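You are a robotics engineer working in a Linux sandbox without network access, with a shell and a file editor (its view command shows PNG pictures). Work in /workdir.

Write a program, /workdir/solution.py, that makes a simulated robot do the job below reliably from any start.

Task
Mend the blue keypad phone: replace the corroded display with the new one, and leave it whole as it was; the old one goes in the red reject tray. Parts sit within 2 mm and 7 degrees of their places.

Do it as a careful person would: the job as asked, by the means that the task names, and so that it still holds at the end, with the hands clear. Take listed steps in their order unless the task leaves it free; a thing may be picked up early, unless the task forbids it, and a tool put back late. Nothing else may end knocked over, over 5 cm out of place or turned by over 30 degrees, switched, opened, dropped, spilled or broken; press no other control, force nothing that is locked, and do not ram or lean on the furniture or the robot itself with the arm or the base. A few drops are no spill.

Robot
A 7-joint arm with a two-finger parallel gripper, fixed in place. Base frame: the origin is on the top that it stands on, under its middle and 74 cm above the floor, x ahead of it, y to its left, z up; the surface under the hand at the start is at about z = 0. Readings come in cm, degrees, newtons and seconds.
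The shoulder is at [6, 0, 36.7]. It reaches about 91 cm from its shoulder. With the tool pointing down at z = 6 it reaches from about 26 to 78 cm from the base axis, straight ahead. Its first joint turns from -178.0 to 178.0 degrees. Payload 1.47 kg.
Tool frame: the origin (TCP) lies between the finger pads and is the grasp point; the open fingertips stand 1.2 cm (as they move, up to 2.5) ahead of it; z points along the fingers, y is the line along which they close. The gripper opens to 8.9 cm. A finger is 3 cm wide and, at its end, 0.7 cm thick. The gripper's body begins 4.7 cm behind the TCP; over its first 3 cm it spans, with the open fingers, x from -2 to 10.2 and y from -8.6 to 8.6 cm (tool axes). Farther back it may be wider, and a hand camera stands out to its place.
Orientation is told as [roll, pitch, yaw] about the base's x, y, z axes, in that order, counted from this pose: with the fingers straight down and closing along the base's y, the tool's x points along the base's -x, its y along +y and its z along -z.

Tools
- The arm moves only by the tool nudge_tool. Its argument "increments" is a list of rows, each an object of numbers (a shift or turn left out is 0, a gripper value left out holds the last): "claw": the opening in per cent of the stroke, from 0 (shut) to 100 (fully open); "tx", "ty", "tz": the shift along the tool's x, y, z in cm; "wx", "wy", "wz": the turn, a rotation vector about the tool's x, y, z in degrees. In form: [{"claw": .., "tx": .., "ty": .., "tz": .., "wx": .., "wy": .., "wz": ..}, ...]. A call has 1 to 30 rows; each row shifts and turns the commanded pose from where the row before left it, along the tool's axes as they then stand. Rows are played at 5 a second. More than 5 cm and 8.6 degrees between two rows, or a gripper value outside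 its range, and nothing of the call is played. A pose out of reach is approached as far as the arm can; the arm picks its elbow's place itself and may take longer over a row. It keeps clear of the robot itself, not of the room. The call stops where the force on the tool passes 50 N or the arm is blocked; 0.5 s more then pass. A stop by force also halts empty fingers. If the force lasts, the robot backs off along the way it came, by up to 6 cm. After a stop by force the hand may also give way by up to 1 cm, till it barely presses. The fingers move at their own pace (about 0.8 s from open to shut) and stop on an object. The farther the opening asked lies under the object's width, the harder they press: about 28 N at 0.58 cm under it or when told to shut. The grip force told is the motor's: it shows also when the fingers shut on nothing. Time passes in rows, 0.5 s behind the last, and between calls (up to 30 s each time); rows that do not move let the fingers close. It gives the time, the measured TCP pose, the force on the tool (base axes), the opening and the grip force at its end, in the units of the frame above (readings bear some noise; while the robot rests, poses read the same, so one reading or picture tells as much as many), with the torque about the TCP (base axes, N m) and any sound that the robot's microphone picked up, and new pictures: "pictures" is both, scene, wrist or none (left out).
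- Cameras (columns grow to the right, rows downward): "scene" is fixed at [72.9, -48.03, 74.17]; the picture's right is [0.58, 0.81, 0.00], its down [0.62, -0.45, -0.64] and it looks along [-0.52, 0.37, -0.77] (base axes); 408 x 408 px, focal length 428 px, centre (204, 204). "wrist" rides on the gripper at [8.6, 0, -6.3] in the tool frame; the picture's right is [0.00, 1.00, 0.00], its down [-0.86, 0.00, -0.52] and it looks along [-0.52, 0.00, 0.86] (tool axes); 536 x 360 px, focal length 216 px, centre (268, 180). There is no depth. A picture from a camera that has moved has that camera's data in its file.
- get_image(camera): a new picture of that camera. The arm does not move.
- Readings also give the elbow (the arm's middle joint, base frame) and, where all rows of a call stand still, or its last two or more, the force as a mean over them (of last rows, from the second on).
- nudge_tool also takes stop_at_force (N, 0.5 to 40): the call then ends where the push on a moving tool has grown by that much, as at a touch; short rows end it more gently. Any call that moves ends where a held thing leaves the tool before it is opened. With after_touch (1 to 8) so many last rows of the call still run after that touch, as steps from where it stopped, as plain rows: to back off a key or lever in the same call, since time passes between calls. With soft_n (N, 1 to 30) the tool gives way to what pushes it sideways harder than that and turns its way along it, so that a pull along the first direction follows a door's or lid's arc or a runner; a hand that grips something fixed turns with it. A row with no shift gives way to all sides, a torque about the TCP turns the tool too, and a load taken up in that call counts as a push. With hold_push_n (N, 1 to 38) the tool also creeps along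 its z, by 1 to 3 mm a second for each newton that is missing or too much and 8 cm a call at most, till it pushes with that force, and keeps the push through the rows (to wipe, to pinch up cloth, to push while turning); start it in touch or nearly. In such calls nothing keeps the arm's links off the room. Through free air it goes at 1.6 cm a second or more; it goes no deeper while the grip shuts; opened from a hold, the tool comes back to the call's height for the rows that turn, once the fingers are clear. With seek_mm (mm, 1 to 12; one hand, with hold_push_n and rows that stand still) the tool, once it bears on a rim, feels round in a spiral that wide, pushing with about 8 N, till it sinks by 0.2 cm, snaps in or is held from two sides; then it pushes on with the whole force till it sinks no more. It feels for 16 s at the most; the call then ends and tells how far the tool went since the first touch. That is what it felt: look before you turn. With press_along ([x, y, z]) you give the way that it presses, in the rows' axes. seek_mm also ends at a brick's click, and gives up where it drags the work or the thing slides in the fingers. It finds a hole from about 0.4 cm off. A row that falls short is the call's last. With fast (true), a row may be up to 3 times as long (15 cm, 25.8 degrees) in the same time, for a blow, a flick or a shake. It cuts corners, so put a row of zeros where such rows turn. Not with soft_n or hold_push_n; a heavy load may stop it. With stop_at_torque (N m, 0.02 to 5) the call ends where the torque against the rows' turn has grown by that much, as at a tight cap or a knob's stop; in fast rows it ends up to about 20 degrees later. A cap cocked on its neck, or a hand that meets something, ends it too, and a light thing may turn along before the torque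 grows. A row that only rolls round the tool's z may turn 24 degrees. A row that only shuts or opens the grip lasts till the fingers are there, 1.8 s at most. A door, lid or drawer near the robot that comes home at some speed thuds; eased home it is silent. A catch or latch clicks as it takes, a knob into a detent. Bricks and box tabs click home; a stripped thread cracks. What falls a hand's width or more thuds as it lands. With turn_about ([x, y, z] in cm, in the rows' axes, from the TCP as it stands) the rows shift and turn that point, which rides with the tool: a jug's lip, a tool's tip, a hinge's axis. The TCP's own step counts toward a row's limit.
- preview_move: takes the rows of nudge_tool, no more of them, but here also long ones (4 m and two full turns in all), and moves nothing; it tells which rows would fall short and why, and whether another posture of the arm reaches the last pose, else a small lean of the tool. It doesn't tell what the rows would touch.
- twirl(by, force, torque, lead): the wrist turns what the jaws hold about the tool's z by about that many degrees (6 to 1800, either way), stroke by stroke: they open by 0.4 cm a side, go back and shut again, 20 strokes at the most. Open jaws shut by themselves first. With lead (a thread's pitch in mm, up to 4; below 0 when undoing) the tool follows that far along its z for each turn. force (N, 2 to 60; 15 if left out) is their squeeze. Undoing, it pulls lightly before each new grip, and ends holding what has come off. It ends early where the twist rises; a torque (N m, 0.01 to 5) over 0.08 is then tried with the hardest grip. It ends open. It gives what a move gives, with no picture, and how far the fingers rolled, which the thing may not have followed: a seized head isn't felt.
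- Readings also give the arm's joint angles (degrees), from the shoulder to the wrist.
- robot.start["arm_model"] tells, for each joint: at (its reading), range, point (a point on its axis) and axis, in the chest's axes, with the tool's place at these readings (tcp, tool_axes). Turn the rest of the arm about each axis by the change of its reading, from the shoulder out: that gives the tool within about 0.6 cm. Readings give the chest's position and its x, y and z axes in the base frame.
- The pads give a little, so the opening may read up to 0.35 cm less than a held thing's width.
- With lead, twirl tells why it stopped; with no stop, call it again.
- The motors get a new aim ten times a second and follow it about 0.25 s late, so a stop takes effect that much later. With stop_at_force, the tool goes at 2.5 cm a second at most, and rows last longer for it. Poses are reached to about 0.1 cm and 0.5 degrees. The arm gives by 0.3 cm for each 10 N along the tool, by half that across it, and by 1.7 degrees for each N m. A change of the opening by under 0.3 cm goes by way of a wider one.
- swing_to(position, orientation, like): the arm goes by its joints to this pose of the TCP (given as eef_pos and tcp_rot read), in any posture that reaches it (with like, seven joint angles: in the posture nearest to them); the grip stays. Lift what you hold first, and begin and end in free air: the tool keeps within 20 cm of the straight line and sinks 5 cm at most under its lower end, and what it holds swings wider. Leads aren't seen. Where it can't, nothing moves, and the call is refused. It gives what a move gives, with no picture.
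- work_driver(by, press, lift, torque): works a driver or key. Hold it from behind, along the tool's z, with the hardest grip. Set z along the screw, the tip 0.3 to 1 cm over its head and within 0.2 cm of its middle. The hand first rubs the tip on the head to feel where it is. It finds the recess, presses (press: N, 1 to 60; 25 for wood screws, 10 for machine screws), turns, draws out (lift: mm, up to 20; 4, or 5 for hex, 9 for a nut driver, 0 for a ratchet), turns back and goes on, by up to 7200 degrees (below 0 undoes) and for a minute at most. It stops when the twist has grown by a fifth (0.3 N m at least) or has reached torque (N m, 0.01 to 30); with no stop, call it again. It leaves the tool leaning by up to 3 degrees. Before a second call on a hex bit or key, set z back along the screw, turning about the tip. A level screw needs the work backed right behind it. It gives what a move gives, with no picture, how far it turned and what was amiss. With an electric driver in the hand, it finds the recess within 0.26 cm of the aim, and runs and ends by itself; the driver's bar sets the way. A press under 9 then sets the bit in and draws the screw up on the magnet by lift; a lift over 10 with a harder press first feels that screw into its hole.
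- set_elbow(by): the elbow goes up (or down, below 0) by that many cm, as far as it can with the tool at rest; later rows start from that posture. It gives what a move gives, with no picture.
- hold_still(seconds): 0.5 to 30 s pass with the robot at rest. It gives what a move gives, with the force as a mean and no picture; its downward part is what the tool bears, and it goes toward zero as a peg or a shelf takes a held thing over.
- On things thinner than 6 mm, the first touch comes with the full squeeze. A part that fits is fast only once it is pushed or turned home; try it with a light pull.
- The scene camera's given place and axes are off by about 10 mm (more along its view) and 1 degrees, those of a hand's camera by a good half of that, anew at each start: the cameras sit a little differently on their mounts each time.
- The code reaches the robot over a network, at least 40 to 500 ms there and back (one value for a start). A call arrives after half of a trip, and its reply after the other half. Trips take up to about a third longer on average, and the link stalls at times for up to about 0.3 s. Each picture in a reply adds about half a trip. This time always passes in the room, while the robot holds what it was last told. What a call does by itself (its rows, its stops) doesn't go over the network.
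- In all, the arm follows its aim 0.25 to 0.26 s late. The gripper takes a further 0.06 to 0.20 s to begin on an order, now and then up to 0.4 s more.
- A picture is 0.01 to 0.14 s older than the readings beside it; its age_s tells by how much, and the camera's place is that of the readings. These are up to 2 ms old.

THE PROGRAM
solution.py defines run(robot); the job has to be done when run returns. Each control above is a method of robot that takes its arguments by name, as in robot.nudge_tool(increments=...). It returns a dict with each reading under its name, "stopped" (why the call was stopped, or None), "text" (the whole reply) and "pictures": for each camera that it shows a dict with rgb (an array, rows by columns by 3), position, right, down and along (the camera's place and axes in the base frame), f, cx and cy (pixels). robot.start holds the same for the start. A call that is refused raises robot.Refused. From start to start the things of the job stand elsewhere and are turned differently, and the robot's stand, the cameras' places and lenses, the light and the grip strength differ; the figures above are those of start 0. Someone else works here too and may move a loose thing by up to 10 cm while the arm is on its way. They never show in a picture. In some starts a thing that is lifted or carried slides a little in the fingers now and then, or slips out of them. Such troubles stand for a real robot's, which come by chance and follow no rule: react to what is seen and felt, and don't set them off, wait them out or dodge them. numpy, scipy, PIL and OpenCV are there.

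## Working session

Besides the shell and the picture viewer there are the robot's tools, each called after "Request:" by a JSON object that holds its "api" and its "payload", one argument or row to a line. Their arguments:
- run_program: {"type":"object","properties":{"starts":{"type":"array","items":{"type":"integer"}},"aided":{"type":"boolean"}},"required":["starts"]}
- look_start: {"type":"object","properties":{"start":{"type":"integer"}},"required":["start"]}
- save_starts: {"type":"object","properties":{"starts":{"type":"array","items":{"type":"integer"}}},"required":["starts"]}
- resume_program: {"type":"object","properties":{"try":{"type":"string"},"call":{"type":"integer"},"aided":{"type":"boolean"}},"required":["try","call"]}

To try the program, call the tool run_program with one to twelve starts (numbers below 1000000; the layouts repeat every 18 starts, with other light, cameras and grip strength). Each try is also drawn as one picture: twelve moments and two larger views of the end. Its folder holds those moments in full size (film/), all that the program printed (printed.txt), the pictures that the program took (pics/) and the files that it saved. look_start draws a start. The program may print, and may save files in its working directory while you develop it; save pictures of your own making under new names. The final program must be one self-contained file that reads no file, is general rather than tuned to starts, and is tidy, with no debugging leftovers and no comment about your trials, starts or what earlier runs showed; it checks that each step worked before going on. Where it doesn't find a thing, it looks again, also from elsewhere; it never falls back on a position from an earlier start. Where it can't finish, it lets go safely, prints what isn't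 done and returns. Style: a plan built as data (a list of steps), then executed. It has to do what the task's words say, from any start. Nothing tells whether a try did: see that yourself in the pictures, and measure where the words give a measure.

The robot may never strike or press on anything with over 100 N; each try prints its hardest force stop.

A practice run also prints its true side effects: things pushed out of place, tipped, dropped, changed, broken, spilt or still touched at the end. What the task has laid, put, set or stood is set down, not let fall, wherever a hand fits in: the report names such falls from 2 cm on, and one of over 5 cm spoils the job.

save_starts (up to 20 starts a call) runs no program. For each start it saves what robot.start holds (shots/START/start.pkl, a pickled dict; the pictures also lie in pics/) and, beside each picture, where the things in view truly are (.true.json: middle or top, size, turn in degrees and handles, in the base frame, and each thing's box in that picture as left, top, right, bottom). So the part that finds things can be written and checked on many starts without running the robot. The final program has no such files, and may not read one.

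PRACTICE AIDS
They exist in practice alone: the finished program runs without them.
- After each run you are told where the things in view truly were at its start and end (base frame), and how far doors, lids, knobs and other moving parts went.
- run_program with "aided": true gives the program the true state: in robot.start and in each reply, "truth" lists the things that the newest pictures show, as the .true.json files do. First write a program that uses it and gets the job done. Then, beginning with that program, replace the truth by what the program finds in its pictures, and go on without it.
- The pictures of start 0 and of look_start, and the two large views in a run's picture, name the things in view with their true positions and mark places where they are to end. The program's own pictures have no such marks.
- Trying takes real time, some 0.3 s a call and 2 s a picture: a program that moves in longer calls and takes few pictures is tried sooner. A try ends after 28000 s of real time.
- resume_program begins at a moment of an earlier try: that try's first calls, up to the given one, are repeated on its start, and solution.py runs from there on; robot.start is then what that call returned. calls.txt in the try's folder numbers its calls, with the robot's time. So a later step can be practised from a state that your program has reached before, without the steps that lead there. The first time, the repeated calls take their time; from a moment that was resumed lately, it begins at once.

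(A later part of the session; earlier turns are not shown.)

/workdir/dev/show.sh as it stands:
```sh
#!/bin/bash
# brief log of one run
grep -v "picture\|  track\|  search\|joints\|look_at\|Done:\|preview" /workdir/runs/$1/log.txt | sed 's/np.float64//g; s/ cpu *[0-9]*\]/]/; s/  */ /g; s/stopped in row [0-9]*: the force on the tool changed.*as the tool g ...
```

Request:
{"api": "run_program", "payload": {
  "starts": [90012,215,216,217,90009,171,172,4003,2,5,7,14],
  "aided": true
}}

```text
start 90012: the program ran to its end; ended at 380 s after 296 calls; force stops 0; side effects: none; picture: runs/081_start90012/film.png
truly, at the start (base frame, cm): new display middle [1.6, -18.1, 1.6], turned 111.0 degrees; phone fascia middle [17.7, -24.7, 2.2], turned 135.0 degrees; grey inner housing middle [17.7, -24.7, 2.7], turned 135.0 degrees; blue battery cover middle [17.7, -24.7, 3.7], turned 135.0 degrees; tray top [34.8, -41.6, 0.4], turned 99.0 degrees; leaflet middle [1.0, -39.5, 13.3], turned 135.0 degrees; small parts board middle [1.6, -18.1, 0.7], turned 111.0 degrees; red reject tray middle [34.8, -41.6, 1.0], turned 99.0 degrees
truly, at the end (base frame, cm): phone fascia middle [17.7, -24.7, 2.2], turned 135.0 degrees; grey inner housing middle [17.7, -24.7, 2.7], turned 135.0 degrees; blue battery cover middle [17.7, -24.7, 3.7], turned 135.0 degrees; corroded display middle [34.9, -41.6, 0.7], turned 129.0 degrees; tray top [34.8, -41.6, 0.4], turned 99.0 degrees; leaflet middle [1.0, -39.5, 13.3], turned 135.0 degrees; small parts board middle [1.6, -18.1, 0.7], turned 111.0 degrees; red reject tray middle [34.8, -41.6, 1.0], turned 99.0 degrees
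Done: find the phone.
Done: measure the phone and the room around it.
Done: find the new display.
Done: find the reject tray.
Done: take off the battery cover.
Done: take out the inner housing.
Done: lift out the circuit board.
Done: put the corroded display in the reject tray.
Done: seat the new display.
Done: put the circuit board back on its pins.
Done: see that the speaker lies in its ring.
Done: snap the inner housing back.
Done: see that the battery lies in its bay.
Done: snap the battery cover back.
Done: move the hand clear.

start 215: the program ran to its end; ended at 446 s after 386 calls; force stops 0; side effects: none; picture: runs/081_start215/film.png
truly, at the start (base frame, cm): new display middle [16.7, -5.6, 1.6], turned -141.0 degrees; phone fascia middle [30.0, -5.0, 2.2], turned 180.0 degrees; grey inner housing middle [30.0, -5.0, 2.7], turned 180.0 degrees; blue battery cover middle [30.0, -5.0, 3.7], turned 180.0 degrees; tray top [52.8, 1.4, 0.4], turned -145.0 degrees; red reject tray middle [52.8, 1.4, 1.0], turned -145.0 degrees; leaflet middle [29.9, -27.0, 13.3], turned 179.0 degrees; small parts board middle [16.6, -5.6, 0.7], turned -141.0 degrees
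truly, at the end (base frame, cm): phone fascia middle [30.0, -5.0, 2.2], turned 180.0 degrees; grey inner housing middle [30.0, -5.0, 2.7], turned 180.0 degrees; blue battery cover middle [30.0, -5.0, 3.7], turned -180.0 degrees; corroded display middle [52.6, 1.0, 0.7], turned -174.0 degrees; tray top [52.9, 1.3, 0.4], turned -145.0 degrees; leaflet middle [29.9, -27.0, 13.3], turned 179.0 degrees; small parts board middle [16.6, -5.6, 0.7], turned -141.0 degrees; red reject tray middle [52.9, 1.3, 1.0], turned -145.0 degrees
Done: find the phone.
Done: measure the phone and the room around it.
Done: find the new display.
Done: find the reject tray.
Done: take off the battery cover.
Done: take out the inner housing.
Done: lift out the circuit board.
Done: put the corroded display in the reject tray.
Trying again: the new display is not where it was.
Done: seat the new display.
Done: put the circuit board back on its pins.
Done: see that the speaker lies in its ring.
Done: snap the inner housing back.
Done: see that the battery lies in its bay.
Done: snap the battery cover back.
Done: move the hand clear.

start 216: the program ran to its end; ended at 364 s after 304 calls; force stops 0; side effects: none; picture: runs/081_start216/film.png
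truly, at the start (base frame, cm): new display middle [54.2, -9.5, 1.6], turned 17.0 degrees; phone fascia middle [35.0, -10.0, 2.2], turned 0.0 degrees; grey inner housing middle [35.0, -10.0, 2.7], turned 0.0 degrees; blue battery cover middle [35.0, -10.0, 3.7], turned 0.0 degrees; tray top [16.5, -15.5, 0.4], turned -7.0 degrees; red reject tray middle [16.5, -15.5, 1.0], turned -7.0 degrees
truly, at the end (base frame, cm): phone fascia middle [35.0, -10.0, 2.2], turned 0.0 degrees; grey inner housing middle [35.0, -10.0, 2.7], turned 0.0 degrees; blue battery cover middle [35.0, -10.0, 3.7], turned 0.0 degrees; corroded display middle [16.5, -15.5, 0.7], turned -7.0 degrees; tray top [16.5, -15.5, 0.4], turned -7.0 degrees; leaflet middle [36.0, 11.2, 13.3], turned 0.0 degrees; small parts board middle [54.2, -9.5, 0.7], turned 17.0 degrees; red reject tray middle [16.5, -15.5, 1.0], turned -7.0 degrees
Done: find the phone.
Done: measure the phone and the room around it.
Done: find the new display.
Done: find the reject tray.
Done: take off the battery cover.
Done: take out the inner housing.
Done: lift out the circuit board.
Done: put the corroded display in the reject tray.
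Done: seat the new display.
Done: put the circuit board back on its pins.
Trying again: the fingers did not close on the speaker.
Done: see that the speaker lies in its ring.
Done: snap the inner housing back.
Done: see that the battery lies in its bay.
Done: snap the battery cover back.
Done: move the hand clear.

start 217: the program ran to its end; ended at 398 s after 322 calls; force stops 0; side effects: none; picture: runs/081_start217/film.png
truly, at the start (base frame, cm): new display middle [6.0, -16.9, 1.6], turned 163.0 degrees; grey inner housing middle [17.7, -24.7, 2.7], turned 135.0 degrees; blue battery cover middle [17.7, -24.7, 3.7], turned 135.0 degrees; tray top [33.6, -44.7, 0.4], turned 114.0 degrees
truly, at the end (base frame, cm): grey inner housing middle [17.7, -24.7, 2.7], turned 135.0 degrees; blue battery cover middle [17.7, -24.7, 3.7], turned 135.0 degrees; corroded display middle [33.5, -44.6, 0.7], turned 145.0 degrees; tray top [33.7, -44.7, 0.4], turned 114.0 degrees; small parts board middle [6.0, -16.9, 0.7], turned 163.0 degrees; leaflet middle [1.9, -40.6, 13.3], turned 135.0 degrees; red reject tray middle [33.7, -44.7, 1.0], turned 114.0 degrees
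Done: find the phone.
Done: measure the phone and the room around it.
Done: find the new display.
Done: find the reject tray.
Done: take off the battery cover.
Done: take out the inner housing.
Done: lift out the circuit board.
Done: put the corroded display in the reject tray.
Done: seat the new display.
Done: put the circuit board back on its pins.
Done: see that the speaker lies in its ring.
Done: snap the inner housing back.
Done: see that the battery lies in its bay.
Done: snap the battery cover back.
Done: move the hand clear.

start 90009: the program ran to its end; ended at 854 s after 722 calls; force stops 0; side effects: none; picture: runs/081_start90009/film.png
truly, at the start (base frame, cm): new display middle [24.3, -4.7, 1.6], turned -125.0 degrees; phone fascia middle [24.7, 17.7, 2.2], turned -135.0 degrees; grey inner housing middle [24.7, 17.7, 2.7], turned -135.0 degrees; blue battery cover middle [24.7, 17.7, 3.7], turned -135.0 degrees; tray top [34.0, 34.5, 0.4], turned -135.0 degrees; leaflet middle [48.8, 11.6, 13.3], turned -134.0 degrees; red reject tray middle [34.0, 34.5, 1.0], turned -135.0 degrees; small parts board middle [24.3, -4.7, 0.7], turned -125.0 degrees
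truly, at the end (base frame, cm): phone fascia middle [24.7, 17.7, 2.2], turned -135.0 degrees; grey inner housing middle [24.7, 17.7, 2.7], turned -135.0 degrees; blue battery cover middle [24.7, 17.7, 3.7], turned -135.0 degrees; corroded display middle [34.0, 34.4, 0.7], turned -135.0 degrees; tray top [34.1, 34.5, 0.4], turned -135.0 degrees; red reject tray middle [34.1, 34.5, 1.0], turned -135.0 degrees; leaflet middle [48.8, 11.6, 13.3], turned -134.0 degrees; small parts board middle [24.3, -4.7, 0.7], turned -125.0 degrees
Done: find the phone.
Done: measure the phone and the room around it.
Done: find the new display.
Done: find the reject tray.
Trying again: the part slipped out of the fingers.
Done: take off the battery cover.
Done: take out the inner housing.
Done: lift out the circuit board.
Done: put the corroded display in the reject tray.
Trying again: the hand did not get where it was sent.
Done: seat the new display.
Done: put the circuit board back on its pins.
Done: see that the speaker lies in its ring.
Done: snap the inner housing back.
Done: see that the battery lies in its bay.
Trying again: the battery cover is not where it was.
Done: snap the battery cover back.
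Done: move the hand clear.

start 171: the program ran to its end; ended at 534 s after 377 calls; force stops 0; side effects: none; picture: runs/081_start171/film.png
truly, at the start (base frame, cm): new display middle [24.3, -4.7, 1.6], turned -125.0 degrees; phone fascia middle [24.7, 17.7, 2.2], turned -135.0 degrees; grey inner housing middle [24.7, 17.7, 2.7], turned -135.0 degrees; blue battery cover middle [24.7, 17.7, 3.7], turned -135.0 degrees; tray top [34.0, 34.5, 0.4], turned -135.0 degrees; red reject tray middle [34.0, 34.5, 1.0], turned -135.0 degrees; leaflet middle [48.8, 11.6, 13.3], turned -134.0 degrees
truly, at the end (base frame, cm): grey inner housing middle [24.7, 17.7, 2.7], turned -135.0 degrees; blue battery cover middle [24.7, 17.7, 3.7], turned -135.0 degrees; corroded display middle [34.1, 34.7, 0.7], turned -135.0 degrees; tray top [34.1, 34.5, 0.4], turned -135.0 degrees; red reject tray middle [34.1, 34.5, 1.0], turned -135.0 degrees; leaflet middle [48.8, 11.6, 13.3], turned -134.0 degrees; small parts board middle [24.3, -4.7, 0.7], turned -125.0 degrees
Done: find the phone.
Done: measure the phone and the room around it.
Done: find the new display.
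Done: find the reject tray.
Done: take off the battery cover.
Done: take out the inner housing.
Done: lift out the circuit board.
Done: put the corroded display in the reject tray.
Done: seat the new display.
Done: put the circuit board back on its pins.
Done: see that the speaker lies in its ring.
Done: snap the inner housing back.
Done: see that the battery lies in its bay.
Done: snap the battery cover back.
Done: move the hand clear.

start 172: the program ran to its end; ended at 337 s after 305 calls; force stops 0; side effects: none; picture: runs/081_start172/film.png
truly, at the start (base frame, cm): new display middle [18.1, 2.0, 1.6], turned -104.0 degrees; phone fascia middle [24.7, 17.7, 2.2], turned -135.0 degrees; grey inner housing middle [24.7, 17.7, 2.7], turned -135.0 degrees; blue battery cover middle [24.7, 17.7, 3.7], turned -135.0 degrees; tray top [37.7, 37.7, 0.4], turned -112.0 degrees; red reject tray middle [37.7, 37.7, 1.0], turned -112.0 degrees
truly, at the end (base frame, cm): grey inner housing middle [24.7, 17.7, 2.7], turned -135.0 degrees; blue battery cover middle [24.7, 17.7, 3.7], turned -135.0 degrees; corroded display middle [37.8, 37.7, 0.7], turned -142.0 degrees; tray top [37.7, 37.7, 0.4], turned -112.0 degrees; leaflet middle [40.6, 1.9, 13.3], turned -135.0 degrees; small parts board middle [18.1, 2.0, 0.7], turned -104.0 degrees; red reject tray middle [37.7, 37.7, 1.0], turned -112.0 degrees
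Done: find the phone.
Done: measure the phone and the room around it.
Done: find the new display.
Done: find the reject tray.
Done: take off the battery cover.
Done: take out the inner housing.
Done: lift out the circuit board.
Done: put the corroded display in the reject tray.
Done: seat the new display.
Done: put the circuit board back on its pins.
Done: see that the speaker lies in its ring.
Done: snap the inner housing back.
Done: see that the battery lies in its bay.
Done: snap the battery cover back.
Done: move the hand clear.

start 4003: the program ran to its end; ended at 439 s after 458 calls; force stops 0; side effects: none; picture: runs/081_start4003/film.png
truly, at the start (base frame, cm): new display middle [-2.7, -19.6, 1.6], turned 163.0 degrees; phone fascia middle [10.6, -24.7, 2.2], turned 135.0 degrees; grey inner housing middle [10.6, -24.7, 2.7], turned 135.0 degrees; blue battery cover middle [10.6, -24.7, 3.7], turned 135.0 degrees; tray top [27.5, -44.9, 0.4], turned 123.0 degrees; leaflet middle [0.2, -44.7, 13.3], turned 135.0 degrees; red reject tray middle [27.5, -44.9, 1.0], turned 123.0 degrees; small parts board middle [-2.7, -19.6, 0.7], turned 163.0 degrees
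truly, at the end (base frame, cm): phone fascia middle [10.6, -24.7, 2.2], turned 135.0 degrees; grey inner housing middle [10.6, -24.7, 2.7], turned 135.0 degrees; blue battery cover middle [10.6, -24.7, 3.7], turned 135.0 degrees; corroded display middle [27.5, -44.7, 0.7], turned 123.0 degrees; tray top [27.5, -44.9, 0.4], turned 123.0 degrees; leaflet middle [0.2, -44.7, 13.3], turned 135.0 degrees; small parts board middle [-2.7, -19.6, 0.7], turned 163.0 degrees; red reject tray middle [27.5, -44.9, 1.0], turned 123.0 degrees
Done: find the phone.
Done: measure the phone and the room around it.
Done: find the new display.
Done: find the reject tray.
Done: take off the battery cover.
Done: take out the inner housing.
Done: lift out the circuit board.
Done: put the corroded display in the reject tray.
Done: seat the new display.
Done: put the circuit board back on its pins.
Done: see that the speaker lies in its ring.
Done: snap the inner housing back.
Done: see that the battery lies in its bay.
Done: snap the battery cover back.
Done: move the hand clear.

start 2: the program ran to its end; ended at 367 s after 320 calls; force stops 0; side effects: none; picture: runs/081_start2/film.png
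truly, at the start (base frame, cm): new display middle [-7.5, -15.8, 1.6], turned 146.0 degrees; phone fascia middle [10.6, -24.7, 2.2], turned 135.0 degrees; grey inner housing middle [10.6, -24.7, 2.7], turned 135.0 degrees; blue battery cover middle [10.6, -24.7, 3.7], turned 135.0 degrees; tray top [23.9, -41.2, 0.4], turned 167.0 degrees; leaflet middle [-3.8, -41.8, 13.3], turned 135.0 degrees; red reject tray middle [23.9, -41.2, 1.0], turned 167.0 degrees; small parts board middle [-7.5, -15.8, 0.7], turned 146.0 degrees
truly, at the end (base frame, cm): phone fascia middle [10.6, -24.7, 2.2], turned 135.0 degrees; grey inner housing middle [10.6, -24.7, 2.7], turned 135.0 degrees; blue battery cover middle [10.6, -24.7, 3.7], turned 135.0 degrees; corroded display middle [24.0, -41.2, 0.7], turned 137.0 degrees; tray top [23.9, -41.2, 0.4], turned 167.0 degrees; leaflet middle [-3.8, -41.8, 13.3], turned 135.0 degrees; red reject tray middle [23.9, -41.2, 1.0], turned 167.0 degrees; small parts board middle [-7.5, -15.7, 0.7], turned 146.0 degrees
Done: find the phone.
Done: measure the phone and the room around it.
Done: find the new display.
Done: find the reject tray.
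Done: take off the battery cover.
Done: take out the inner housing.
Done: lift out the circuit board.
Done: put the corroded display in the reject tray.
Done: seat the new display.
Done: put the circuit board back on its pins.
Done: see that the speaker lies in its ring.
Done: snap the inner housing back.
Done: see that the battery lies in its bay.
Done: snap the battery cover back.
Done: move the hand clear.

start 5: the program ran to its end; ended at 380 s after 317 calls; force stops 0; side effects: none; picture: runs/081_start5/film.png
truly, at the start (base frame, cm): new display middle [-5.2, -16.7, 1.6], turned 108.0 degrees; phone fascia middle [10.6, -24.7, 2.2], turned 135.0 degrees; grey inner housing middle [10.6, -24.7, 2.7], turned 135.0 degrees; blue battery cover middle [10.6, -24.7, 3.7], turned 135.0 degrees; tray top [26.2, -40.6, 0.4], turned 173.0 degrees; leaflet middle [-3.4, -41.3, 13.3], turned 136.0 degrees; red reject tray middle [26.2, -40.6, 1.0], turned 173.0 degrees
truly, at the end (base frame, cm): phone fascia middle [10.6, -24.7, 2.2], turned 135.0 degrees; grey inner housing middle [10.6, -24.7, 2.7], turned 135.0 degrees; blue battery cover middle [10.6, -24.7, 3.7], turned 135.0 degrees; corroded display middle [26.2, -40.6, 0.7], turned 142.0 degrees; tray top [26.2, -40.6, 0.4], turned 173.0 degrees; leaflet middle [-3.4, -41.3, 13.3], turned 136.0 degrees; red reject tray middle [26.2, -40.6, 1.0], turned 173.0 degrees; small parts board middle [-5.2, -16.7, 0.7], turned 108.0 degrees
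Done: find the phone.
Done: measure the phone and the room around it.
Done: find the new display.
Done: find the reject tray.
Done: take off the battery cover.
Done: take out the inner housing.
Done: lift out the circuit board.
Done: put the corroded display in the reject tray.
Done: seat the new display.
Done: put the circuit board back on its pins.
Done: see that the speaker lies in its ring.
Done: snap the inner housing back.
Done: see that the battery lies in its bay.
Done: snap the battery cover back.
Done: move the hand clear.

start 7: the program ran to its end; ended at 500 s after 470 calls; force stops 0; side effects: none; picture: runs/081_start7/film.png
truly, at the start (base frame, cm): new display middle [-2.7, -19.6, 1.6], turned 163.0 degrees; phone fascia middle [10.6, -24.7, 2.2], turned 135.0 degrees; grey inner housing middle [10.6, -24.7, 2.7], turned 135.0 degrees; blue battery cover middle [10.6, -24.7, 3.7], turned 135.0 degrees; tray top [27.5, -44.9, 0.4], turned 123.0 degrees; leaflet middle [0.2, -44.7, 13.3], turned 135.0 degrees; red reject tray middle [27.5, -44.9, 1.0], turned 123.0 degrees; small parts board middle [-2.7, -19.6, 0.7], turned 163.0 degrees
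truly, at the end (base frame, cm): phone fascia middle [10.6, -24.7, 2.2], turned 135.0 degrees; grey inner housing middle [10.6, -24.7, 2.7], turned 135.0 degrees; blue battery cover middle [10.6, -24.7, 3.7], turned 135.0 degrees; corroded display middle [27.5, -45.1, 0.7], turned 122.0 degrees; tray top [27.6, -44.9, 0.4], turned 123.0 degrees; leaflet middle [0.2, -44.7, 13.3], turned 135.0 degrees; small parts board middle [-2.7, -19.6, 0.7], turned 163.0 degrees; red reject tray middle [27.6, -44.9, 1.0], turned 123.0 degrees
Done: find the phone.
Done: measure the phone and the room around it.
Done: find the new display.
Done: find the reject tray.
Done: take off the battery cover.
Done: take out the inner housing.
Done: lift out the circuit board.
Done: put the corroded display in the reject tray.
Trying again: the fingers did not get down beside the new display.
Done: seat the new display.
Done: put the circuit board back on its pins.
Done: see that the speaker lies in its ring.
Done: snap the inner housing back.
Done: see that the battery lies in its bay.
Done: snap the battery cover back.
Done: move the hand clear.

start 14: the program ran to its end; ended at 479 s after 432 calls; force stops 0; side effects: none; picture: runs/081_start14/film.png
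truly, at the start (base frame, cm): new display middle [3.0, -18.1, 1.6], turned 104.0 degrees; phone fascia middle [14.1, -28.3, 2.2], turned 135.0 degrees; grey inner housing middle [14.1, -28.3, 2.7], turned 135.0 degrees; blue battery cover middle [14.1, -28.3, 3.7], turned 135.0 degrees; tray top [35.2, -40.3, 0.4], turned 144.0 degrees; leaflet middle [-4.0, -41.7, 13.3], turned 136.0 degrees; red reject tray middle [35.2, -40.3, 1.0], turned 144.0 degrees; small parts board middle [3.0, -18.1, 0.7], turned 104.0 degrees
truly, at the end (base frame, cm): phone fascia middle [14.1, -28.3, 2.2], turned 135.0 degrees; grey inner housing middle [14.1, -28.3, 2.7], turned 135.0 degrees; blue battery cover middle [14.1, -28.3, 3.7], turned 135.0 degrees; corroded display middle [35.3, -40.4, 0.7], turned 144.0 degrees; tray top [35.2, -40.4, 0.4], turned 144.0 degrees; small parts board middle [3.0, -18.1, 0.7], turned 104.0 degrees; leaflet middle [-4.0, -41.7, 13.3], turned 136.0 degrees; red reject tray middle [35.2, -40.4, 1.0], turned 144.0 degrees
Done: find the phone.
Done: measure the phone and the room around it.
Done: find the new display.
Done: find the reject tray.
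Done: take off the battery cover.
Done: take out the inner housing.
Done: lift out the circuit board.
Done: put the corroded display in the reject tray.
Trying again: the fingers did not close on the new display.
Done: seat the new display.
Done: put the circuit board back on its pins.
Done: see that the speaker lies in its ring.
Trying again: the part slipped out of the fingers.
Done: snap the inner housing back.
Done: see that the battery lies in its bay.
Done: snap the battery cover back.
Done: move the hand clear.
```

```bash
cd /workdir; for r in runs/081_*; do echo $r $(grep -B1 "in seat" $r/log.txt | sed 's/.*track \(round\|purple\)[^0-9]*\([0-9] q [0-9.]* ([^)]*)\).*/\2/; s/.*in seat \([a-z]*\) \([A-Za-z]*\).*/\1 \2;/' | tr '\n' ' '); done | cut -c1-330; dev/show.sh 081_start216 190 | sed -n '/choose circuit board OnBase/,/choose inner housing InPhone/p' | grep -v "opening\|reach_in\|ELBOW" | head -90
```

```text
runs/081_start14 1 q 1.16 (-3.83 -0.04 2.59 yaw 0.0 tilt 0.4) speaker True; -- 1 q 1.16 (-3.86 0.00 2.59 yaw 0.0 tilt 0.1) speaker True; -- 1 q 1.03 (1.80 -0.06 3.28 yaw 0.1 tilt 0.2) battery True;
runs/081_start171 1 q 1.15 (-3.85 -0.03 2.61 yaw 0.1 tilt 0.7) speaker True; -- 1 q 0.97 (1.83 0.01 3.31 yaw -0.2 tilt 0.7) battery True;
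runs/081_start172 1 q 1.15 (-3.81 -0.04 2.59 yaw 0.0 tilt 1.1) speaker True; -- 1 q 0.99 (1.81 -0.05 3.30 yaw 0.2 tilt 0.8) battery True;
runs/081_start2 1 q 1.16 (-3.84 -0.08 2.58 yaw 0.2 tilt 0.6) speaker True; -- 1 q 0.98 (1.81 -0.00 3.28 yaw 0.5 tilt 0.9) battery True;
runs/081_start215 1 q 1.15 (-3.87 -0.04 2.59 yaw -0.0 tilt 0.6) speaker True; -- 1 q 1.02 (1.80 -0.06 3.31 yaw 0.2 tilt 0.6) battery True;
runs/081_start216 2 q 0.98 (-3.85 -0.02 2.56 yaw 0.3 tilt 4.0) speaker False; -- 1 q 0.60 (-3.70 0.02 2.66 yaw 0.3 tilt 3.3) speaker True; -- 1 q 0.97 (1.77 -0.03 3.28 yaw 0.3 tilt 1.1) battery True;
runs/081_start217 1 q 1.16 (-3.87 0.03 2.59 yaw -0.2 tilt 0.8) speaker True; -- 1 q 1.03 (1.86 0.00 3.25 yaw -0.1 tilt 0.7) battery True;
runs/081_start4003 1 q 1.16 (-3.89 0.03 2.59 yaw -0.1 tilt 0.7) speaker True; -- 1 q 1.01 (1.81 -0.06 3.28 yaw 0.5 tilt 0.4) battery True;
runs/081_start5 1 q 1.12 (-3.81 -0.02 2.59 yaw -0.1 tilt 0.1) speaker True; -- 2 q 1.02 (1.79 -0.03 3.33 yaw 0.2 tilt 1.2) battery True;
runs/081_start7 1 q 1.18 (-3.85 0.09 2.59 yaw 0.0 tilt 1.5) speaker True; -- 2 q 0.97 (1.76 -0.07 3.36 yaw 1.3 tilt 3.2) battery True;
runs/081_start90009 1 q 1.13 (-3.79 0.00 2.59 yaw -0.0 tilt 0.6) speaker True; -- 1 q 0.94 (1.84 0.00 3.26 yaw -0.0 tilt 0.8) battery True;
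runs/081_start90012 1 q 1.14 (-3.82 -0.03 2.58 yaw -0.1 tilt 1.5) speaker True; -- 1 q 1.06 (1.82 -0.03 3.24 yaw 0.4 tilt 1.0) battery True;
[ 127 c 91] choose circuit board OnBase ((4.5, -0.35, 0, 0, False, 0, 0, False, 0.0, 0), 5.5, 'psi 19', 'OnBase')
[ 130 c 94] noted circuit board (0.03 0.05 2.50 yaw 0.1 tilt 0.0) TRUE (0.06 -0.03 2.50 yaw -0.3 tilt 0)
[ 134 c 96] feel False F 2.5 miss [-0.01 0.1 0.16] None
[ 137 c100] close_up [-0. -0.05 0.01 0.01 0.04 0.15] vs seen False in tool [-0.12 -0.2 -2. 0.01 0.04 0.14] w 5.51
[ 137 c100] miss [0.04 0.02 0.01] [0.03 0. 0.01 0.01 0.04 0.23]
[ 145 c105] carried to (1.79 -13.39 2.00 yaw 0.4 tilt 0.0) at (1.89 -13.37 3.48 yaw 0.3 tilt 0.2)
[ 148 c106] feel True F 2.5 miss [-0.03 -0.07 0.09] (1.77 -13.45 2.09 yaw 0.3 tilt 0.3)
[ 151 c109] noted circuit board (1.73 -13.42 2.00 yaw 0.5 tilt 0.0) TRUE (1.79 -13.44 2.00 yaw 0.7 tilt 0)
[ 153 c110] choose corroded display InTray ((3.8, 0.15, 0, 0, False, 0, 0, False, 0.0, 0), 4.8, 'psi 21', 'InTray')
[ 156 c113] noted corroded display (-3.01 0.02 2.00 yaw 0.1 tilt 0.0) TRUE (-3.04 -0.02 2.00 yaw -0.3 tilt 0)
[ 160 c115] feel False F 2.5 miss [ 0.11 0.02 -0. ] None
[ 160 c116] close_up [ 0.03 -0.02 0. -0. 0.03 -0.18] vs seen False in tool [-0.08 -0.02 -2.58 0.2 0.03 0.1 ] w 4.79
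[ 160 c116] miss [0.02 0.01 0. ] [ 0.02 -0. 0. -0. 0.03 -0.12]
[ 170 c121] carried to (-18.76 -5.52 0.78 yaw -7.4 tilt 10.0) at (-18.91 -5.60 3.80 yaw -7.5 tilt 10.0)
[ 170 c122] noted reject tray (-18.67 -5.45 0.00 yaw -7.1 tilt 0.0) TRUE (-18.57 -5.43 0.00 yaw -7.3 tilt 0)
[ 172 c123] feel True F 2.5 miss [0.28 0.04 0.04] (-18.48 -5.48 0.82 yaw -7.4 tilt 10.0)
[ 176 c126] noted corroded display (-18.54 -5.46 0.71 yaw -6.7 tilt 8.8) TRUE (-18.57 -5.43 0.40 yaw -7.3 tilt 0)
[ 176 c126] choose new display InPhone ((3.8, 0.15, 0, 0, False, 0, 0, False, 0.0, 0), 4.8, 'psi 29', 'InPhone')
[ 183 c131] noted new display (19.13 0.40 1.27 yaw 17.1 tilt 0.0) TRUE (19.17 0.36 1.30 yaw 16.7 tilt 0)
[ 188 c133] feel False F 2.5 miss [-0.01 -0.01 0.11] None
[ 199 c140] carried to (-3.00 0.00 2.00 yaw -0.0 tilt 0.0) at (-3.04 -0.17 3.92 yaw 0.2 tilt 0.1)
[ 199 c141] close_up [0.04 0.03 0. 0. 0.02 0.13] vs seen [-0.03 -0.13 1.92 -0.1 -0.11 0.43] in tool [ 0.13 0.03 -2.57 0. 0.02 0.13] w 3.77
[ 205 c145] lined [-0. -0.01 0.02 0. -0.01 -0.07]
[ 207 c146] sink True F 2.5 z 4.59
[ 207 c146] miss [0.03 0.02 0.02] [-0. 0.03 0.02 0. -0.01 -0.07]
[ 208 c148] close_up [ 0.03 -0. 0. 0. 0.02 0.08] vs seen [ 0.03 -0. 0. 0. 0.02 0.08] in tool [ 0.16 0.01 -2.58 0. 0.05 0.28] w 4.82
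[ 208 c148] miss [0.03 0. 0. ] [ 0.03 -0. 0. 0. 0.02 0.08]
[ 211 c150] noted new display (-2.96 -0.01 2.00 yaw -0.1 tilt 0.0) TRUE (-3.04 -0.02 2.00 yaw -0.3 tilt 0)
[ 212 c151] choose circuit board InPhone ((4.5, -0.35, 0, 0, False, 0, 0, False, 0.0, 0), 5.5, 'psi 38', 'InPhone')
[ 215 c154] noted circuit board (1.74 -13.43 2.00 yaw 0.4 tilt 0.0) TRUE (1.79 -13.44 2.00 yaw 0.7 tilt 0)
[ 219 c156] feel False F 2.5 miss [-0.08 0.07 -0.1 ] None
[ 230 c163] carried to (0.00 0.00 2.50 yaw -0.0 tilt 0.0) at (0.13 -0.12 3.73 yaw -0.3 tilt 0.1)
[ 230 c164] close_up [0.08 0.04 0.01 0.01 0.04 0.09] vs seen [ 0.18 -0.08 1.22 0. -0.1 -0.45] in tool [ 0.04 0.04 -1.98 0.01 0.04 0.09] w 4.47
[ 235 c168] lined [-0.02 0.01 -0.11 0.3 0.4 0.05]
[ 237 c169] sink True F 2.5 z 4.51
[ 237 c169] miss [0.05 0.05 0.01] [ 0.05 -0.01 0.01 0.2 0.3 0.05]
[ 239 c171] close_up [ 0. -0.02 0.01 0.01 0.04 0.12] vs seen [ 0. -0.02 0.01 0.01 0.04 0.12] in tool [ 0.01 0.02 -1.99 -0.19 -0.22 0.17] w 5.53
[ 239 c171] miss [0.03 0.02 0.01] [ 0. -0.02 0.01 0.01 0.04 0.12]
[ 241 c173] noted circuit board (0.03 -0.00 2.50 yaw 0.3 tilt 0.0) TRUE (0.06 -0.03 2.50 yaw -0.3 tilt 0)
[ 252 c183] in seat speaker False TRUE (-3.84 -0.01 2.60 yaw -0.3 tilt 0)
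[ 264 c193] noted speaker (-3.79 -0.03 2.60 yaw -4.5 tilt 0.0) TRUE (-3.84 -0.01 2.60 yaw -0.3 tilt 0)
[ 267 c194] choose speaker OnTable ((1.8, 0.26, 0, 0, False, 0, 0, False, 1.0, 340), 2.8, 'psi -3', 'OnTable')
[ 272 c199] noted speaker (-3.78 -0.07 2.60 yaw -4.5 tilt 0.0) TRUE (-3.84 -0.01 2.60 yaw -0.3 tilt 0)
[ 276 c201] feel False F 2.5 miss [0.09 0.08 0.09] None
[ 282 c205] PRINT Trying again: the fingers did not close on the speaker.
[ 282 c206] in seat speaker True TRUE (-3.84 0.09 2.60 yaw 1.7 tilt 0)
[ 284 c207] choose inner housing InPhone ((5.4, 0.4, 0, 0, False, 0, 0, False, 0.0, 0), 6.4, 'psi 39', 'InPhone')
```

```bash
cd /workdir; grep "track round\|in seat" runs/081_start216/log.txt | cut -c1-170 | head -8; grep "track round\|in seat" runs/081_start216/log.txt | cut -c1-170 | tail -4;  for s in 5 7; do grep "track purple\|in seat b" runs/081_start$s/log.txt | cut -c1-220; done; cat src/p2.py
```

```text
[  241 c174 cpu  18]     track round speaker  1 q 0.79 (-3.74 -0.05 2.63 yaw 0.3 tilt 3.8) from (-3.77 -0.01 2.61 yaw 0.2 tilt 0.0) TRUE (-3.84 -0.01 2.60 yaw -0.3 tilt 0
[  246 c178 cpu  18]     track round speaker  2 q 0.88 (-3.84 -0.04 2.58 yaw 0.3 tilt 4.9) from (-3.77 -0.01 2.61 yaw 0.2 tilt 0.0) TRUE (-3.84 -0.01 2.60 yaw -0.3 tilt 0
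[  252 c183 cpu  18]     track round speaker  2 q 0.98 (-3.85 -0.02 2.56 yaw 0.3 tilt 4.0) from (-3.77 -0.01 2.61 yaw 0.2 tilt 0.0) TRUE (-3.84 -0.01 2.60 yaw -0.3 tilt 0
[  252 c183 cpu  18]   in seat speaker False TRUE (-3.84 -0.01 2.60 yaw -0.3 tilt 0)
[  258 c188 cpu  19]     track round speaker  1 q 1.08 (-3.81 -0.06 2.59 yaw 0.2 tilt 2.4) from (-3.77 -0.01 2.61 yaw 0.2 tilt 0.0) TRUE (-3.84 -0.01 2.60 yaw -0.3 tilt 0
[  264 c193 cpu  19]     track round speaker  1 q 0.97 (-3.80 -0.00 2.59 yaw 0.2 tilt 2.3) from (-3.77 -0.01 2.61 yaw 0.2 tilt 0.0) TRUE (-3.84 -0.01 2.60 yaw -0.3 tilt 0
[  264 c193 cpu  19]     track round speaker  2 q 1.03 (-3.86 -0.04 2.50 yaw -2.3 tilt 4.4) from (-3.91 0.01 2.39 yaw -2.3 tilt 6.3) TRUE (-3.84 -0.01 2.60 yaw -0.3 tilt 
[  264 c193 cpu  19]     track round speaker  2 q 1.03 (-3.85 -0.05 2.50 yaw 0.3 tilt 4.0) from (-3.81 -0.06 2.59 yaw 0.2 tilt 2.4) TRUE (-3.84 -0.01 2.60 yaw -0.3 tilt 0
[  272 c199 cpu  21]     track round speaker  1 q 0.90 (-3.72 -0.09 2.71 yaw -4.5 tilt 0.9) from (-3.79 -0.03 2.60 yaw -4.5 tilt 0.0) TRUE (-3.84 -0.01 2.60 yaw -0.3 tilt
[  282 c206 cpu  21]     track round speaker  1 q 0.60 (-3.70 0.02 2.66 yaw 0.3 tilt 3.3) from (-3.77 -0.01 2.61 yaw 0.2 tilt 0.0) TRUE (-3.84 0.09 2.60 yaw 1.7 tilt 0)
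[  282 c206 cpu  21]   in seat speaker True TRUE (-3.84 0.09 2.60 yaw 1.7 tilt 0)
[  322 c236 cpu  22]   in seat battery True TRUE (1.76 -0.04 3.30 yaw -0.3 tilt 0)
[  330 c243 cpu  21]     track purple keypad-phone battery  1 q 0.99 (1.72 -0.06 3.26 yaw 0.3 tilt 4.6) from (1.84 -0.09 3.30 yaw 0.0 tilt 0.0) TRUE (1.84 0.05 3.30 yaw 0.6 tilt 0)
[  335 c247 cpu  22]     track purple keypad-phone battery  2 q 1.02 (1.79 -0.03 3.33 yaw 0.2 tilt 1.2) from (1.84 -0.09 3.30 yaw 0.0 tilt 0.0) TRUE (1.84 0.05 3.30 yaw 0.6 tilt 0)
[  335 c247 cpu  22]   in seat battery True TRUE (1.84 0.05 3.30 yaw 0.6 tilt 0)
[  444 c280 cpu  31]     track purple keypad-phone battery  1 q 0.94 (1.72 -0.00 3.26 yaw 0.5 tilt 4.7) from (1.81 0.01 3.31 yaw 0.1 tilt 0.0) TRUE (1.80 0.02 3.30 yaw 0.4 tilt 0)
[  452 c285 cpu  32]     track purple keypad-phone battery  2 q 0.97 (1.76 -0.07 3.36 yaw 1.3 tilt 3.2) from (1.81 0.01 3.31 yaw 0.1 tilt 0.0) TRUE (1.80 0.02 3.30 yaw 0.4 tilt 0)
[  452 c285 cpu  32]   in seat battery True TRUE (1.80 0.02 3.30 yaw 0.4 tilt 0)


# ---------------------------------------------------------------- seeing

# Ranges of log(red / green), log(blue / green) and log brightness, counted from the table top's,
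# then the width of the fade beyond them and the weight of that colour as evidence.
PALETTE = {
    "table": ((-0.03, 0.05), (-0.07, 0.04), (-0.9, 0.3), 0.04, 1.0),
    "paper": ((-0.09, 0.0), (0.06, 0.19), (-0.45, 0.7), 0.04, 1.0),
    "light": ((-0.1, 0.0), (0.06, 0.22), (-0.8, 0.7), 0.06, 1.0),
    "silver": ((-0.15, 1.5), (-0.2, 0.3), (-0.75, 0.9), 0.06, 1.0),
    "grey": ((-0.12, -0.03), (0.12, 0.26), (-0.95, 0.1), 0.06, 1.0),
    "dark": ((-0.18, 0.0), (0.12, 0.4), (-3.0, -0.85), 0.1, 1.0),
    "blue": ((-0.6, -0.26), (0.45, 0.9), (-1.7, 0.1), 0.12, 1.5),
    "purple": ((0.03, 0.5), (0.3, 1.0), (-1.7, 0.1), 0.1, 2.0),
    "red": ((0.4, 1.5), (-0.15, 0.25), (-1.9, 0.1), 0.15, 1.5),
    "orange": ((0.27, 0.6), (-1.4, -0.15), (-1.2, 0.3), 0.1, 3.0),
    "rust": ((0.14, 0.4), (-0.35, -0.05), (-1.5, -0.4), 0.06, 1.0),
    "verdigris": ((-0.55, -0.18), (-0.08, 0.16), (-1.4, -0.1), 0.06, 1.0),
}
TABLE_TONE = np.array([0.08, -0.2, 5.15])
FAINT_EDGE = 0.035
REACH = 85


def tones(rgb):
    logs = np.log(rgb + 8.0)
    return np.dstack([logs[..., 0] - logs[..., 1], logs[..., 2] - logs[..., 1], logs.mean(axis=2)])


def sample(image, pixels, method=cv2.INTER_LINEAR):
    """Values of an image at a 2-D array of pixel places; zero outside it."""
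    return cv2.remap(image, (pixels - 0.5).astype(np.float32), None, method)


class Camera:
    """What has been learnt about a camera: the error of its given pose and the table's tone in it."""

    def __init__(self):
        self.error = np.eye(4)
        self.table = TABLE_TONE.copy()


class View:
    """One picture, with the maps that poses are judged by.  Its leeway, from 0 to 1, allows for shade and sheen."""

    def __init__(self, picture, camera, leeway=0.0):
        self.camera, self.leeway = camera, leeway
        self.given = np.eye(4)
        self.given[:3, :3] = Rotation.from_matrix(
            np.array([picture[axis] for axis in ("right", "down", "along")]).T).as_matrix()
        self.given[:3, 3] = picture["position"]
        self.focal, self.centre = picture["f"], np.array([picture["cx"], picture["cy"]])
        self.rgb = cv2.GaussianBlur(np.asarray(picture["rgb"], np.float32), (0, 0), 0.6)
        self.tones = tones(self.rgb)
        self.open = np.ones(self.rgb.shape[:2], np.float32)
        self.maps = {}

    @property
    def frame(self):
        return self.given @ self.camera.error

    def project(self, points, frame=np.eye(4), eye=None):
        seen = place(inverse(self.frame if eye is None else eye) @ frame, points)
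        return np.where(seen[..., 2:] > 0.5,
                        self.centre + self.focal * seen[..., :2] / np.maximum(seen[..., 2:], 0.5), -99.0)

    def lift(self, pixels, height):
        """Points at the given heights that show at these pixels; nan where there are none."""
        rays = np.c_[(pixels - self.centre) / self.focal, np.ones(len(pixels))] @ self.frame[:3, :3].T
        reach = (height - self.frame[2, 3]) / np.where(rays[:, 2] < -0.05, rays[:, 2], np.nan)
        return self.frame[:3, 3] + rays * reach[:, None]

    def hide(self, corners, margin):
        """Leave out the part of the picture that a convex body covers."""
        seen = place(inverse(self.frame), corners)
        ahead, behind = seen[seen[:, 2] > 0.5, None], seen[seen[:, 2] <= 0.5]
        if not len(ahead):
            return
        cuts = ahead + (behind - ahead) * ((0.5 - ahead[..., 2]) / (behind - ahead)[..., 2])[..., None]
        seen = np.concatenate([ahead[:, 0], cuts.reshape(-1, 3)])
        hull = cv2.convexHull(np.round(self.centre + self.focal * seen[:, :2] / seen[:, 2:]).astype(np.int32))
        cv2.fillConvexPoly(self.open, hull, 0)
        cv2.polylines(self.open, [hull], True, 0, 2 * margin + 1)
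        self.maps.clear()

    def learn_table(self, phone):
        """Take the table's tone from a ring around the phone's fixture."""
        ring = np.array([(x, y, 0) for x, y, _, _ in rim(PLATE._replace(x=(-12, 12), y=(-8, 8)), 0.5)])
        pixels = self.project(ring, phone)
        found = sample(self.tones, pixels[None])[0]
        found = found[self.shows(pixels) & (np.abs(found - TABLE_TONE) < [0.2, 0.25, 1.0]).all(axis=1)]
        if len(found) > 20:
            self.camera.table = np.median(found, axis=0)
            self.maps.clear()

    def shows(self, pixels):
        return sample(self.open, pixels[None])[0] > 0.99

    def reference(self):
        """Tone of the table top in this picture, whose exposure may differ from the last one's."""
        if "reference" not in self.maps:
            alike = np.abs(self.tones[..., :2] - self.camera.table[:2]).max(axis=2) < 0.04
            level = np.percentile(self.tones[alike, 2], 65) if alike.mean() > 0.03 else self.camera.table[2]
            self.maps["reference"] = np.r_[self.camera.table[:2], level].astype(np.float32)
        return self.maps["reference"]

    def share(self, colour):
        """From 0 to 1, how well each pixel matches a colour."""
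        if colour == "stained":
            stains = np.maximum(self.share("rust"), self.share("verdigris"))
            return cv2.dilate(cv2.blur(stains, (2, 2)), np.ones((7, 7)))
        *ranges, fade, _ = PALETTE[colour]
        low, high = np.array(ranges, np.float32).T + self.reference()
        if colour != "table":
            low[2], fade = low[2] - 0.8 * self.leeway, fade * (1 + self.leeway)
        beyond = np.maximum(low - self.tones, self.tones - high) * np.float32([1, 1, 0.3])
        return np.clip(1 - beyond.max(axis=2) / fade, 0, 1)

    def evidence(self, colour, blur):
        """From -1 to 1, how much each pixel speaks for a colour; 0 where the hand is in the way."""
        if (colour, blur) not in self.maps:
            self.maps[colour, blur] = cv2.GaussianBlur((2 * self.share(colour) - 1) * self.open, (0, 0), blur)
        return self.maps[colour, blur]

    def contrast(self, blur):
        """Products of the picture's gradients (xx, xy, yy), which give the contrast across any line."""
        if blur not in self.maps:
            smooth = cv2.GaussianBlur(self.rgb, (0, 0), blur) * (1 + blur) / np.exp(self.reference()[2]) / 2
            down, right = np.gradient(smooth, axis=(0, 1))
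            products = np.dstack([(a * b).mean(axis=2) for a, b in ((right, right), (right, down), (down, down))])
            self.maps[blur] = np.where(self.open[..., None] > 0, products,
                                       np.float32([1, 0, 1]) * FAINT_EDGE ** 2).astype(np.float32)
        return self.maps[blur]


def visible_edges(shape, frame, view):
    """Indices of the edge points that a view shows, with their pixels and the edges' normals there."""
    pixels = view.project(shape.edges, frame)
    run = view.project(shape.edges + 0.05 * shape.along, frame) - pixels
    normals = run[:, ::-1] * [1, -1] / np.maximum(np.linalg.norm(run, axis=1, keepdims=True), 1e-9)
    other_end = view.project(shape.edges + shape.wall[:, None] * shape.frame[:3, 2], frame)
    wall_pixels = np.abs(((other_end - pixels) * normals).sum(axis=1))
    facing = ((place(inverse(frame), view.frame[None, :3, 3]) - shape.edges) * shape.outward).sum(axis=1) > 0
    seen = (shape.wall <= 0) | (facing & (wall_pixels > 3.5))
    index = np.flatnonzero(seen & view.shows(pixels + 3 * normals) & view.shows(pixels - 3 * normals))
    return index, pixels[index], normals[index]


def colour_score(shape, frames, view, blur):
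    pixels = view.project(shape.spots, frames)
    total, weights = 0.0, 0.0
    for colour in np.unique(shape.colours):
        chosen = shape.colours == colour
        weight = PALETTE[colour][-1] if colour in PALETTE else 1.0
        total = total + weight * sample(view.evidence(colour, blur), pixels[:, chosen]).sum(axis=1)
        weights += weight * chosen.sum()
    return total / weights


def edge_score(shape, frames, view, blur):
    """Mean contrast, from 0 to 1, across the edges; the first frame decides which of them show."""
    index, _, normals = visible_edges(shape, frames[0], view)
    if len(index) < 8:
        return np.zeros(len(frames))
    products = sample(view.contrast(blur), view.project(shape.edges[index], frames))
    mix = np.c_[normals[:, 0] ** 2, 2 * normals[:, 0] * normals[:, 1], normals[:, 1] ** 2]
    strength = np.sqrt(np.maximum((products * mix).sum(axis=2), 0))
    return (strength / (strength + FAINT_EDGE)).mean(axis=1)


def match(shape, frames, views, blur):
    """How well a shape in each of these poses explains the views: about 1 if it is there, 0 if not."""
    return np.mean([0.5 * colour_score(shape, frames, view, blur) + edge_score(shape, frames, view, blur)
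                    for view in views], axis=0) - shape.handicap


def climb(shape, start, views, spread, rounds=8, count=250):
    """Random search around a pose, narrowing round by round."""
    best, cover = np.zeros(6), np.diag(np.square(spread))
    for blur in np.geomspace(3.0, 0.8, 3).repeat(rounds // 3 + 1)[-rounds:]:
        trials = RANDOM.multivariate_normal(best, cover, count)
        trials[0] = best
        scores = match(shape, start @ twist(trials), views, blur) - 0.002 * np.square(trials / spread).sum(axis=1)
        elite = trials[np.argsort(-scores)[:count // 12]]
        best = elite[:count // 25].mean(axis=0)
        cover = 0.8 * (elite - best).T @ (elite - best) / len(elite) + 0.15 * cover
    return start @ twist(best)


def measure_edges(shape, frame, view, reach):
    """Edge points of the shape, with the places and normals of the picture's edges next to them."""
    index, pixels, normals = visible_edges(shape, frame, view)
    keep = shape.sharp[index]
    index, pixels, normals = index[keep], pixels[keep], normals[keep]
    if not len(index):
        return index, pixels, normals
    steps = np.arange(-reach - 1, reach + 1.01, 0.25)
    lines = pixels[:, None] + steps[:, None] * normals[:, None]
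    sideways = (normals[:, ::-1] * [1, -1])[:, None]
    profile = np.mean([sample(view.rgb, lines + s * sideways, cv2.INTER_CUBIC) for s in (-1.5, 0, 1.5)], axis=0)
    slope = np.linalg.norm(profile[:, 4:] - profile[:, :-4], axis=2) / np.exp(view.reference()[2])
    before, middle, after, steps = slope[:, :-2], slope[:, 1:-1], slope[:, 2:], steps[3:-3]
    merit = np.where((middle >= before) & (middle > after), middle * np.exp(-np.square(steps / reach)), 0)
    row, peak = np.arange(len(index)), merit.argmax(axis=1)
    bend = np.minimum((before - 2 * middle + after)[row, peak], -1e-9)
    shift = steps[peak] + 0.125 * np.clip((before - after)[row, peak] / bend, -1, 1)
    keep = merit[row, peak] > FAINT_EDGE
    return index[keep], (pixels + shift[:, None] * normals)[keep], normals[keep]


def edge_errors(shape, frame, view, measured, eye=None):
    index, pixels, normals = measured
    return ((view.project(shape.edges[index], frame, eye) - pixels) * normals).sum(axis=1)


def polish(shape, frame, views, prior, spread):
    """Least-squares fit of the edges, held to a prior pose as firmly as its spread says."""
    for reach in (2.5, 2.0, 1.5):
        measured = [measure_edges(shape, frame, view, reach) for view in views]

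        def errors(step):
            trial = frame @ twist(step)
            misses = np.concatenate([edge_errors(shape, trial, *pair) for pair in zip(views, measured)])
            return np.r_[misses / np.sqrt(np.hypot(misses, 0.5) / 0.5), offset(prior, trial) / spread]

        frame = frame @ twist(least_squares(errors, np.zeros(6), x_scale=[1, 1, 1, 10, 10, 10], max_nfev=8).x)
    return frame


def quality(shape, frame, views):
    return match(shape, frame[None], views, 0.8)[0]


def track(shape, start, views, spread):
    """Pose of a shape that should be near the given one, and how well it matches there."""
    frame = polish(shape, climb(shape, start, views, np.array(spread)), views, start, np.array(spread))
    return frame, quality(shape, frame, views)


def best_fit(fits):
    return max(fits, key=lambda fit: fit[1])


def crossing(frames, views):
    """The first of these poses, moved to where the views' lines of sight to them come closest together."""
    eyes = np.array([view.frame[:3, 3:] for view in views])
    rays = np.array(frames)[:, :3, 3:] - eyes
    across = np.eye(3) - rays @ rays.swapaxes(1, 2) / (rays.swapaxes(1, 2) @ rays)
    point = np.linalg.lstsq(across.sum(axis=0), (across @ eyes).sum(axis=0)[:, 0], rcond=None)[0]
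    return pose(*point - frames[0][:3, 3]) @ frames[0]


def guesses(shape, view, heights, count=4000):
    """Level poses, turned at random, that put the shape's telling colour where the view has it."""
    _, blobs = cv2.connectedComponents((view.evidence(shape.clue, 0.8) > 0.2).astype(np.uint8))
    rows, columns = np.nonzero(blobs)
    if not len(rows):
        return np.zeros((0, 4, 4))
    odds = np.bincount(blobs.ravel())[blobs[rows, columns]] ** -0.5
    chosen = RANDOM.choice(len(rows), count, p=odds / odds.sum())
    frames = twist(np.outer(RANDOM.uniform(-180, 180, count), [0, 0, 0, 0, 0, 1]))
    arms = np.einsum("kij,kj->ki", frames[:, :3, :3], RANDOM.choice(shape.spots[shape.colours == shape.clue], count))
    levels = RANDOM.choice(heights, count) + arms[:, 2]
    frames[:, :3, 3] = view.lift(np.c_[columns[chosen], rows[chosen]] + 0.5, levels) - arms
    return frames[np.hypot(frames[:, 0, 3], frames[:, 1, 3]) < REACH]


def speaker_guesses(view):
    """Level poses that put the speaker's cone on a round dark patch of the view, whose size tells how far it is."""
    eye, frames = view.frame[:3, 3], []
    for level in view.reference()[2] + np.arange(-1.8, -0.3, 0.1):
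        patches = ((view.tones[..., 2] < level) * view.open).astype(np.uint8)
        for outline in cv2.findContours(patches, cv2.RETR_LIST, cv2.CHAIN_APPROX_NONE)[0]:
            points = view.lift(outline[:, 0] + 0.5, 0)
            middle = points.mean(axis=0)
            radii = np.linalg.norm(points - middle, axis=1)
            if len(radii) > 16 and radii.std() < 0.12 * radii.mean():
                frames.append(raised(pose(*eye + (middle - eye) * CONE.corner / radii.mean()), -CONE.z[1]))
    return np.array([frame for frame in frames if abs(frame[2, 3]) < 3.5])


def search(shape, view, heights, spread, count=3):
    """Likely poses of a shape anywhere in a view, best first, each with its quality."""
    trials, found = speaker_guesses(view) if shape is SPEAKER else guesses(shape, view, heights), []
    if not len(trials):
        return found
    trials = trials[np.argsort(-colour_score(shape, trials, view, 2.0))[:150]].repeat(12, axis=0)
    trials = trials @ twist(RANDOM.normal(size=(len(trials), 6)) * spread)
    trials = trials[np.argsort(-colour_score(shape, trials, view, 1.5))]
    while len(trials) and len(found) < count:
        first = trials[0]
        found.append(track(shape, first, [view], spread))
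        near = np.linalg.norm(trials[:, :2, 3] - first[:2, 3], axis=1) < np.ptp(shape.spots[:, 1])
        trials = trials[~near | (trials[:, :3, 0] @ first[:3, 0] < 0.7)]
    return sorted(found, key=lambda result: -result[1])


def search_near(shape, view, last, spread):
    """Likely poses of a shape that has no telling colour, if it has fallen or slid from about its last pose."""
    scatter = np.array([2, 3, 0.8, 20, 4, 8])
    trials = levelled(last, 1.2) @ twist(np.r_[np.zeros((1, 6)), RANDOM.normal(size=(6000, 6)) * scatter])
    found = [track(shape, climb(shape, trial, [view], 0.6 * scatter), [view], spread)
             for trial in trials[np.argsort(-match(shape, trials, [view], 3.0))[:3]]]
    return [(frame, score) for frame, score in found if tilt(frame) < 45]


def calibrate(views, phone):
    """Fit the camera's error and the phone's pose to views from several sides; gives the pose."""
    camera, slack = views[0].camera, np.array([0.6, 0.6, 0.6, 0.8, 0.8, 0.8])
    frames = [track(PHONE, phone, [view], (0.8, 0.8, 0.5, 1, 1, 2))[0] for view in views]
    for _ in range(3):
        measured = [measure_edges(PHONE, frame, view, 1.5) for frame, view in zip(frames, views)]

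        def errors(step):
            error, trial = camera.error @ twist(step[:6]), phone @ pose(step[6], step[7], yaw=step[8])
            misses = [edge_errors(PHONE, trial, view, edges, view.given @ error)
                      for view, edges in zip(views, measured)]
            return np.concatenate([*misses, 0.3 * offset(np.eye(4), error) / slack])

        step = least_squares(errors, np.zeros(9), loss="soft_l1", f_scale=0.4).x
        camera.error, phone = camera.error @ twist(step[:6]), phone @ pose(step[6], step[7], yaw=step[8])
        frames = [phone] * len(views)
    return phone
```

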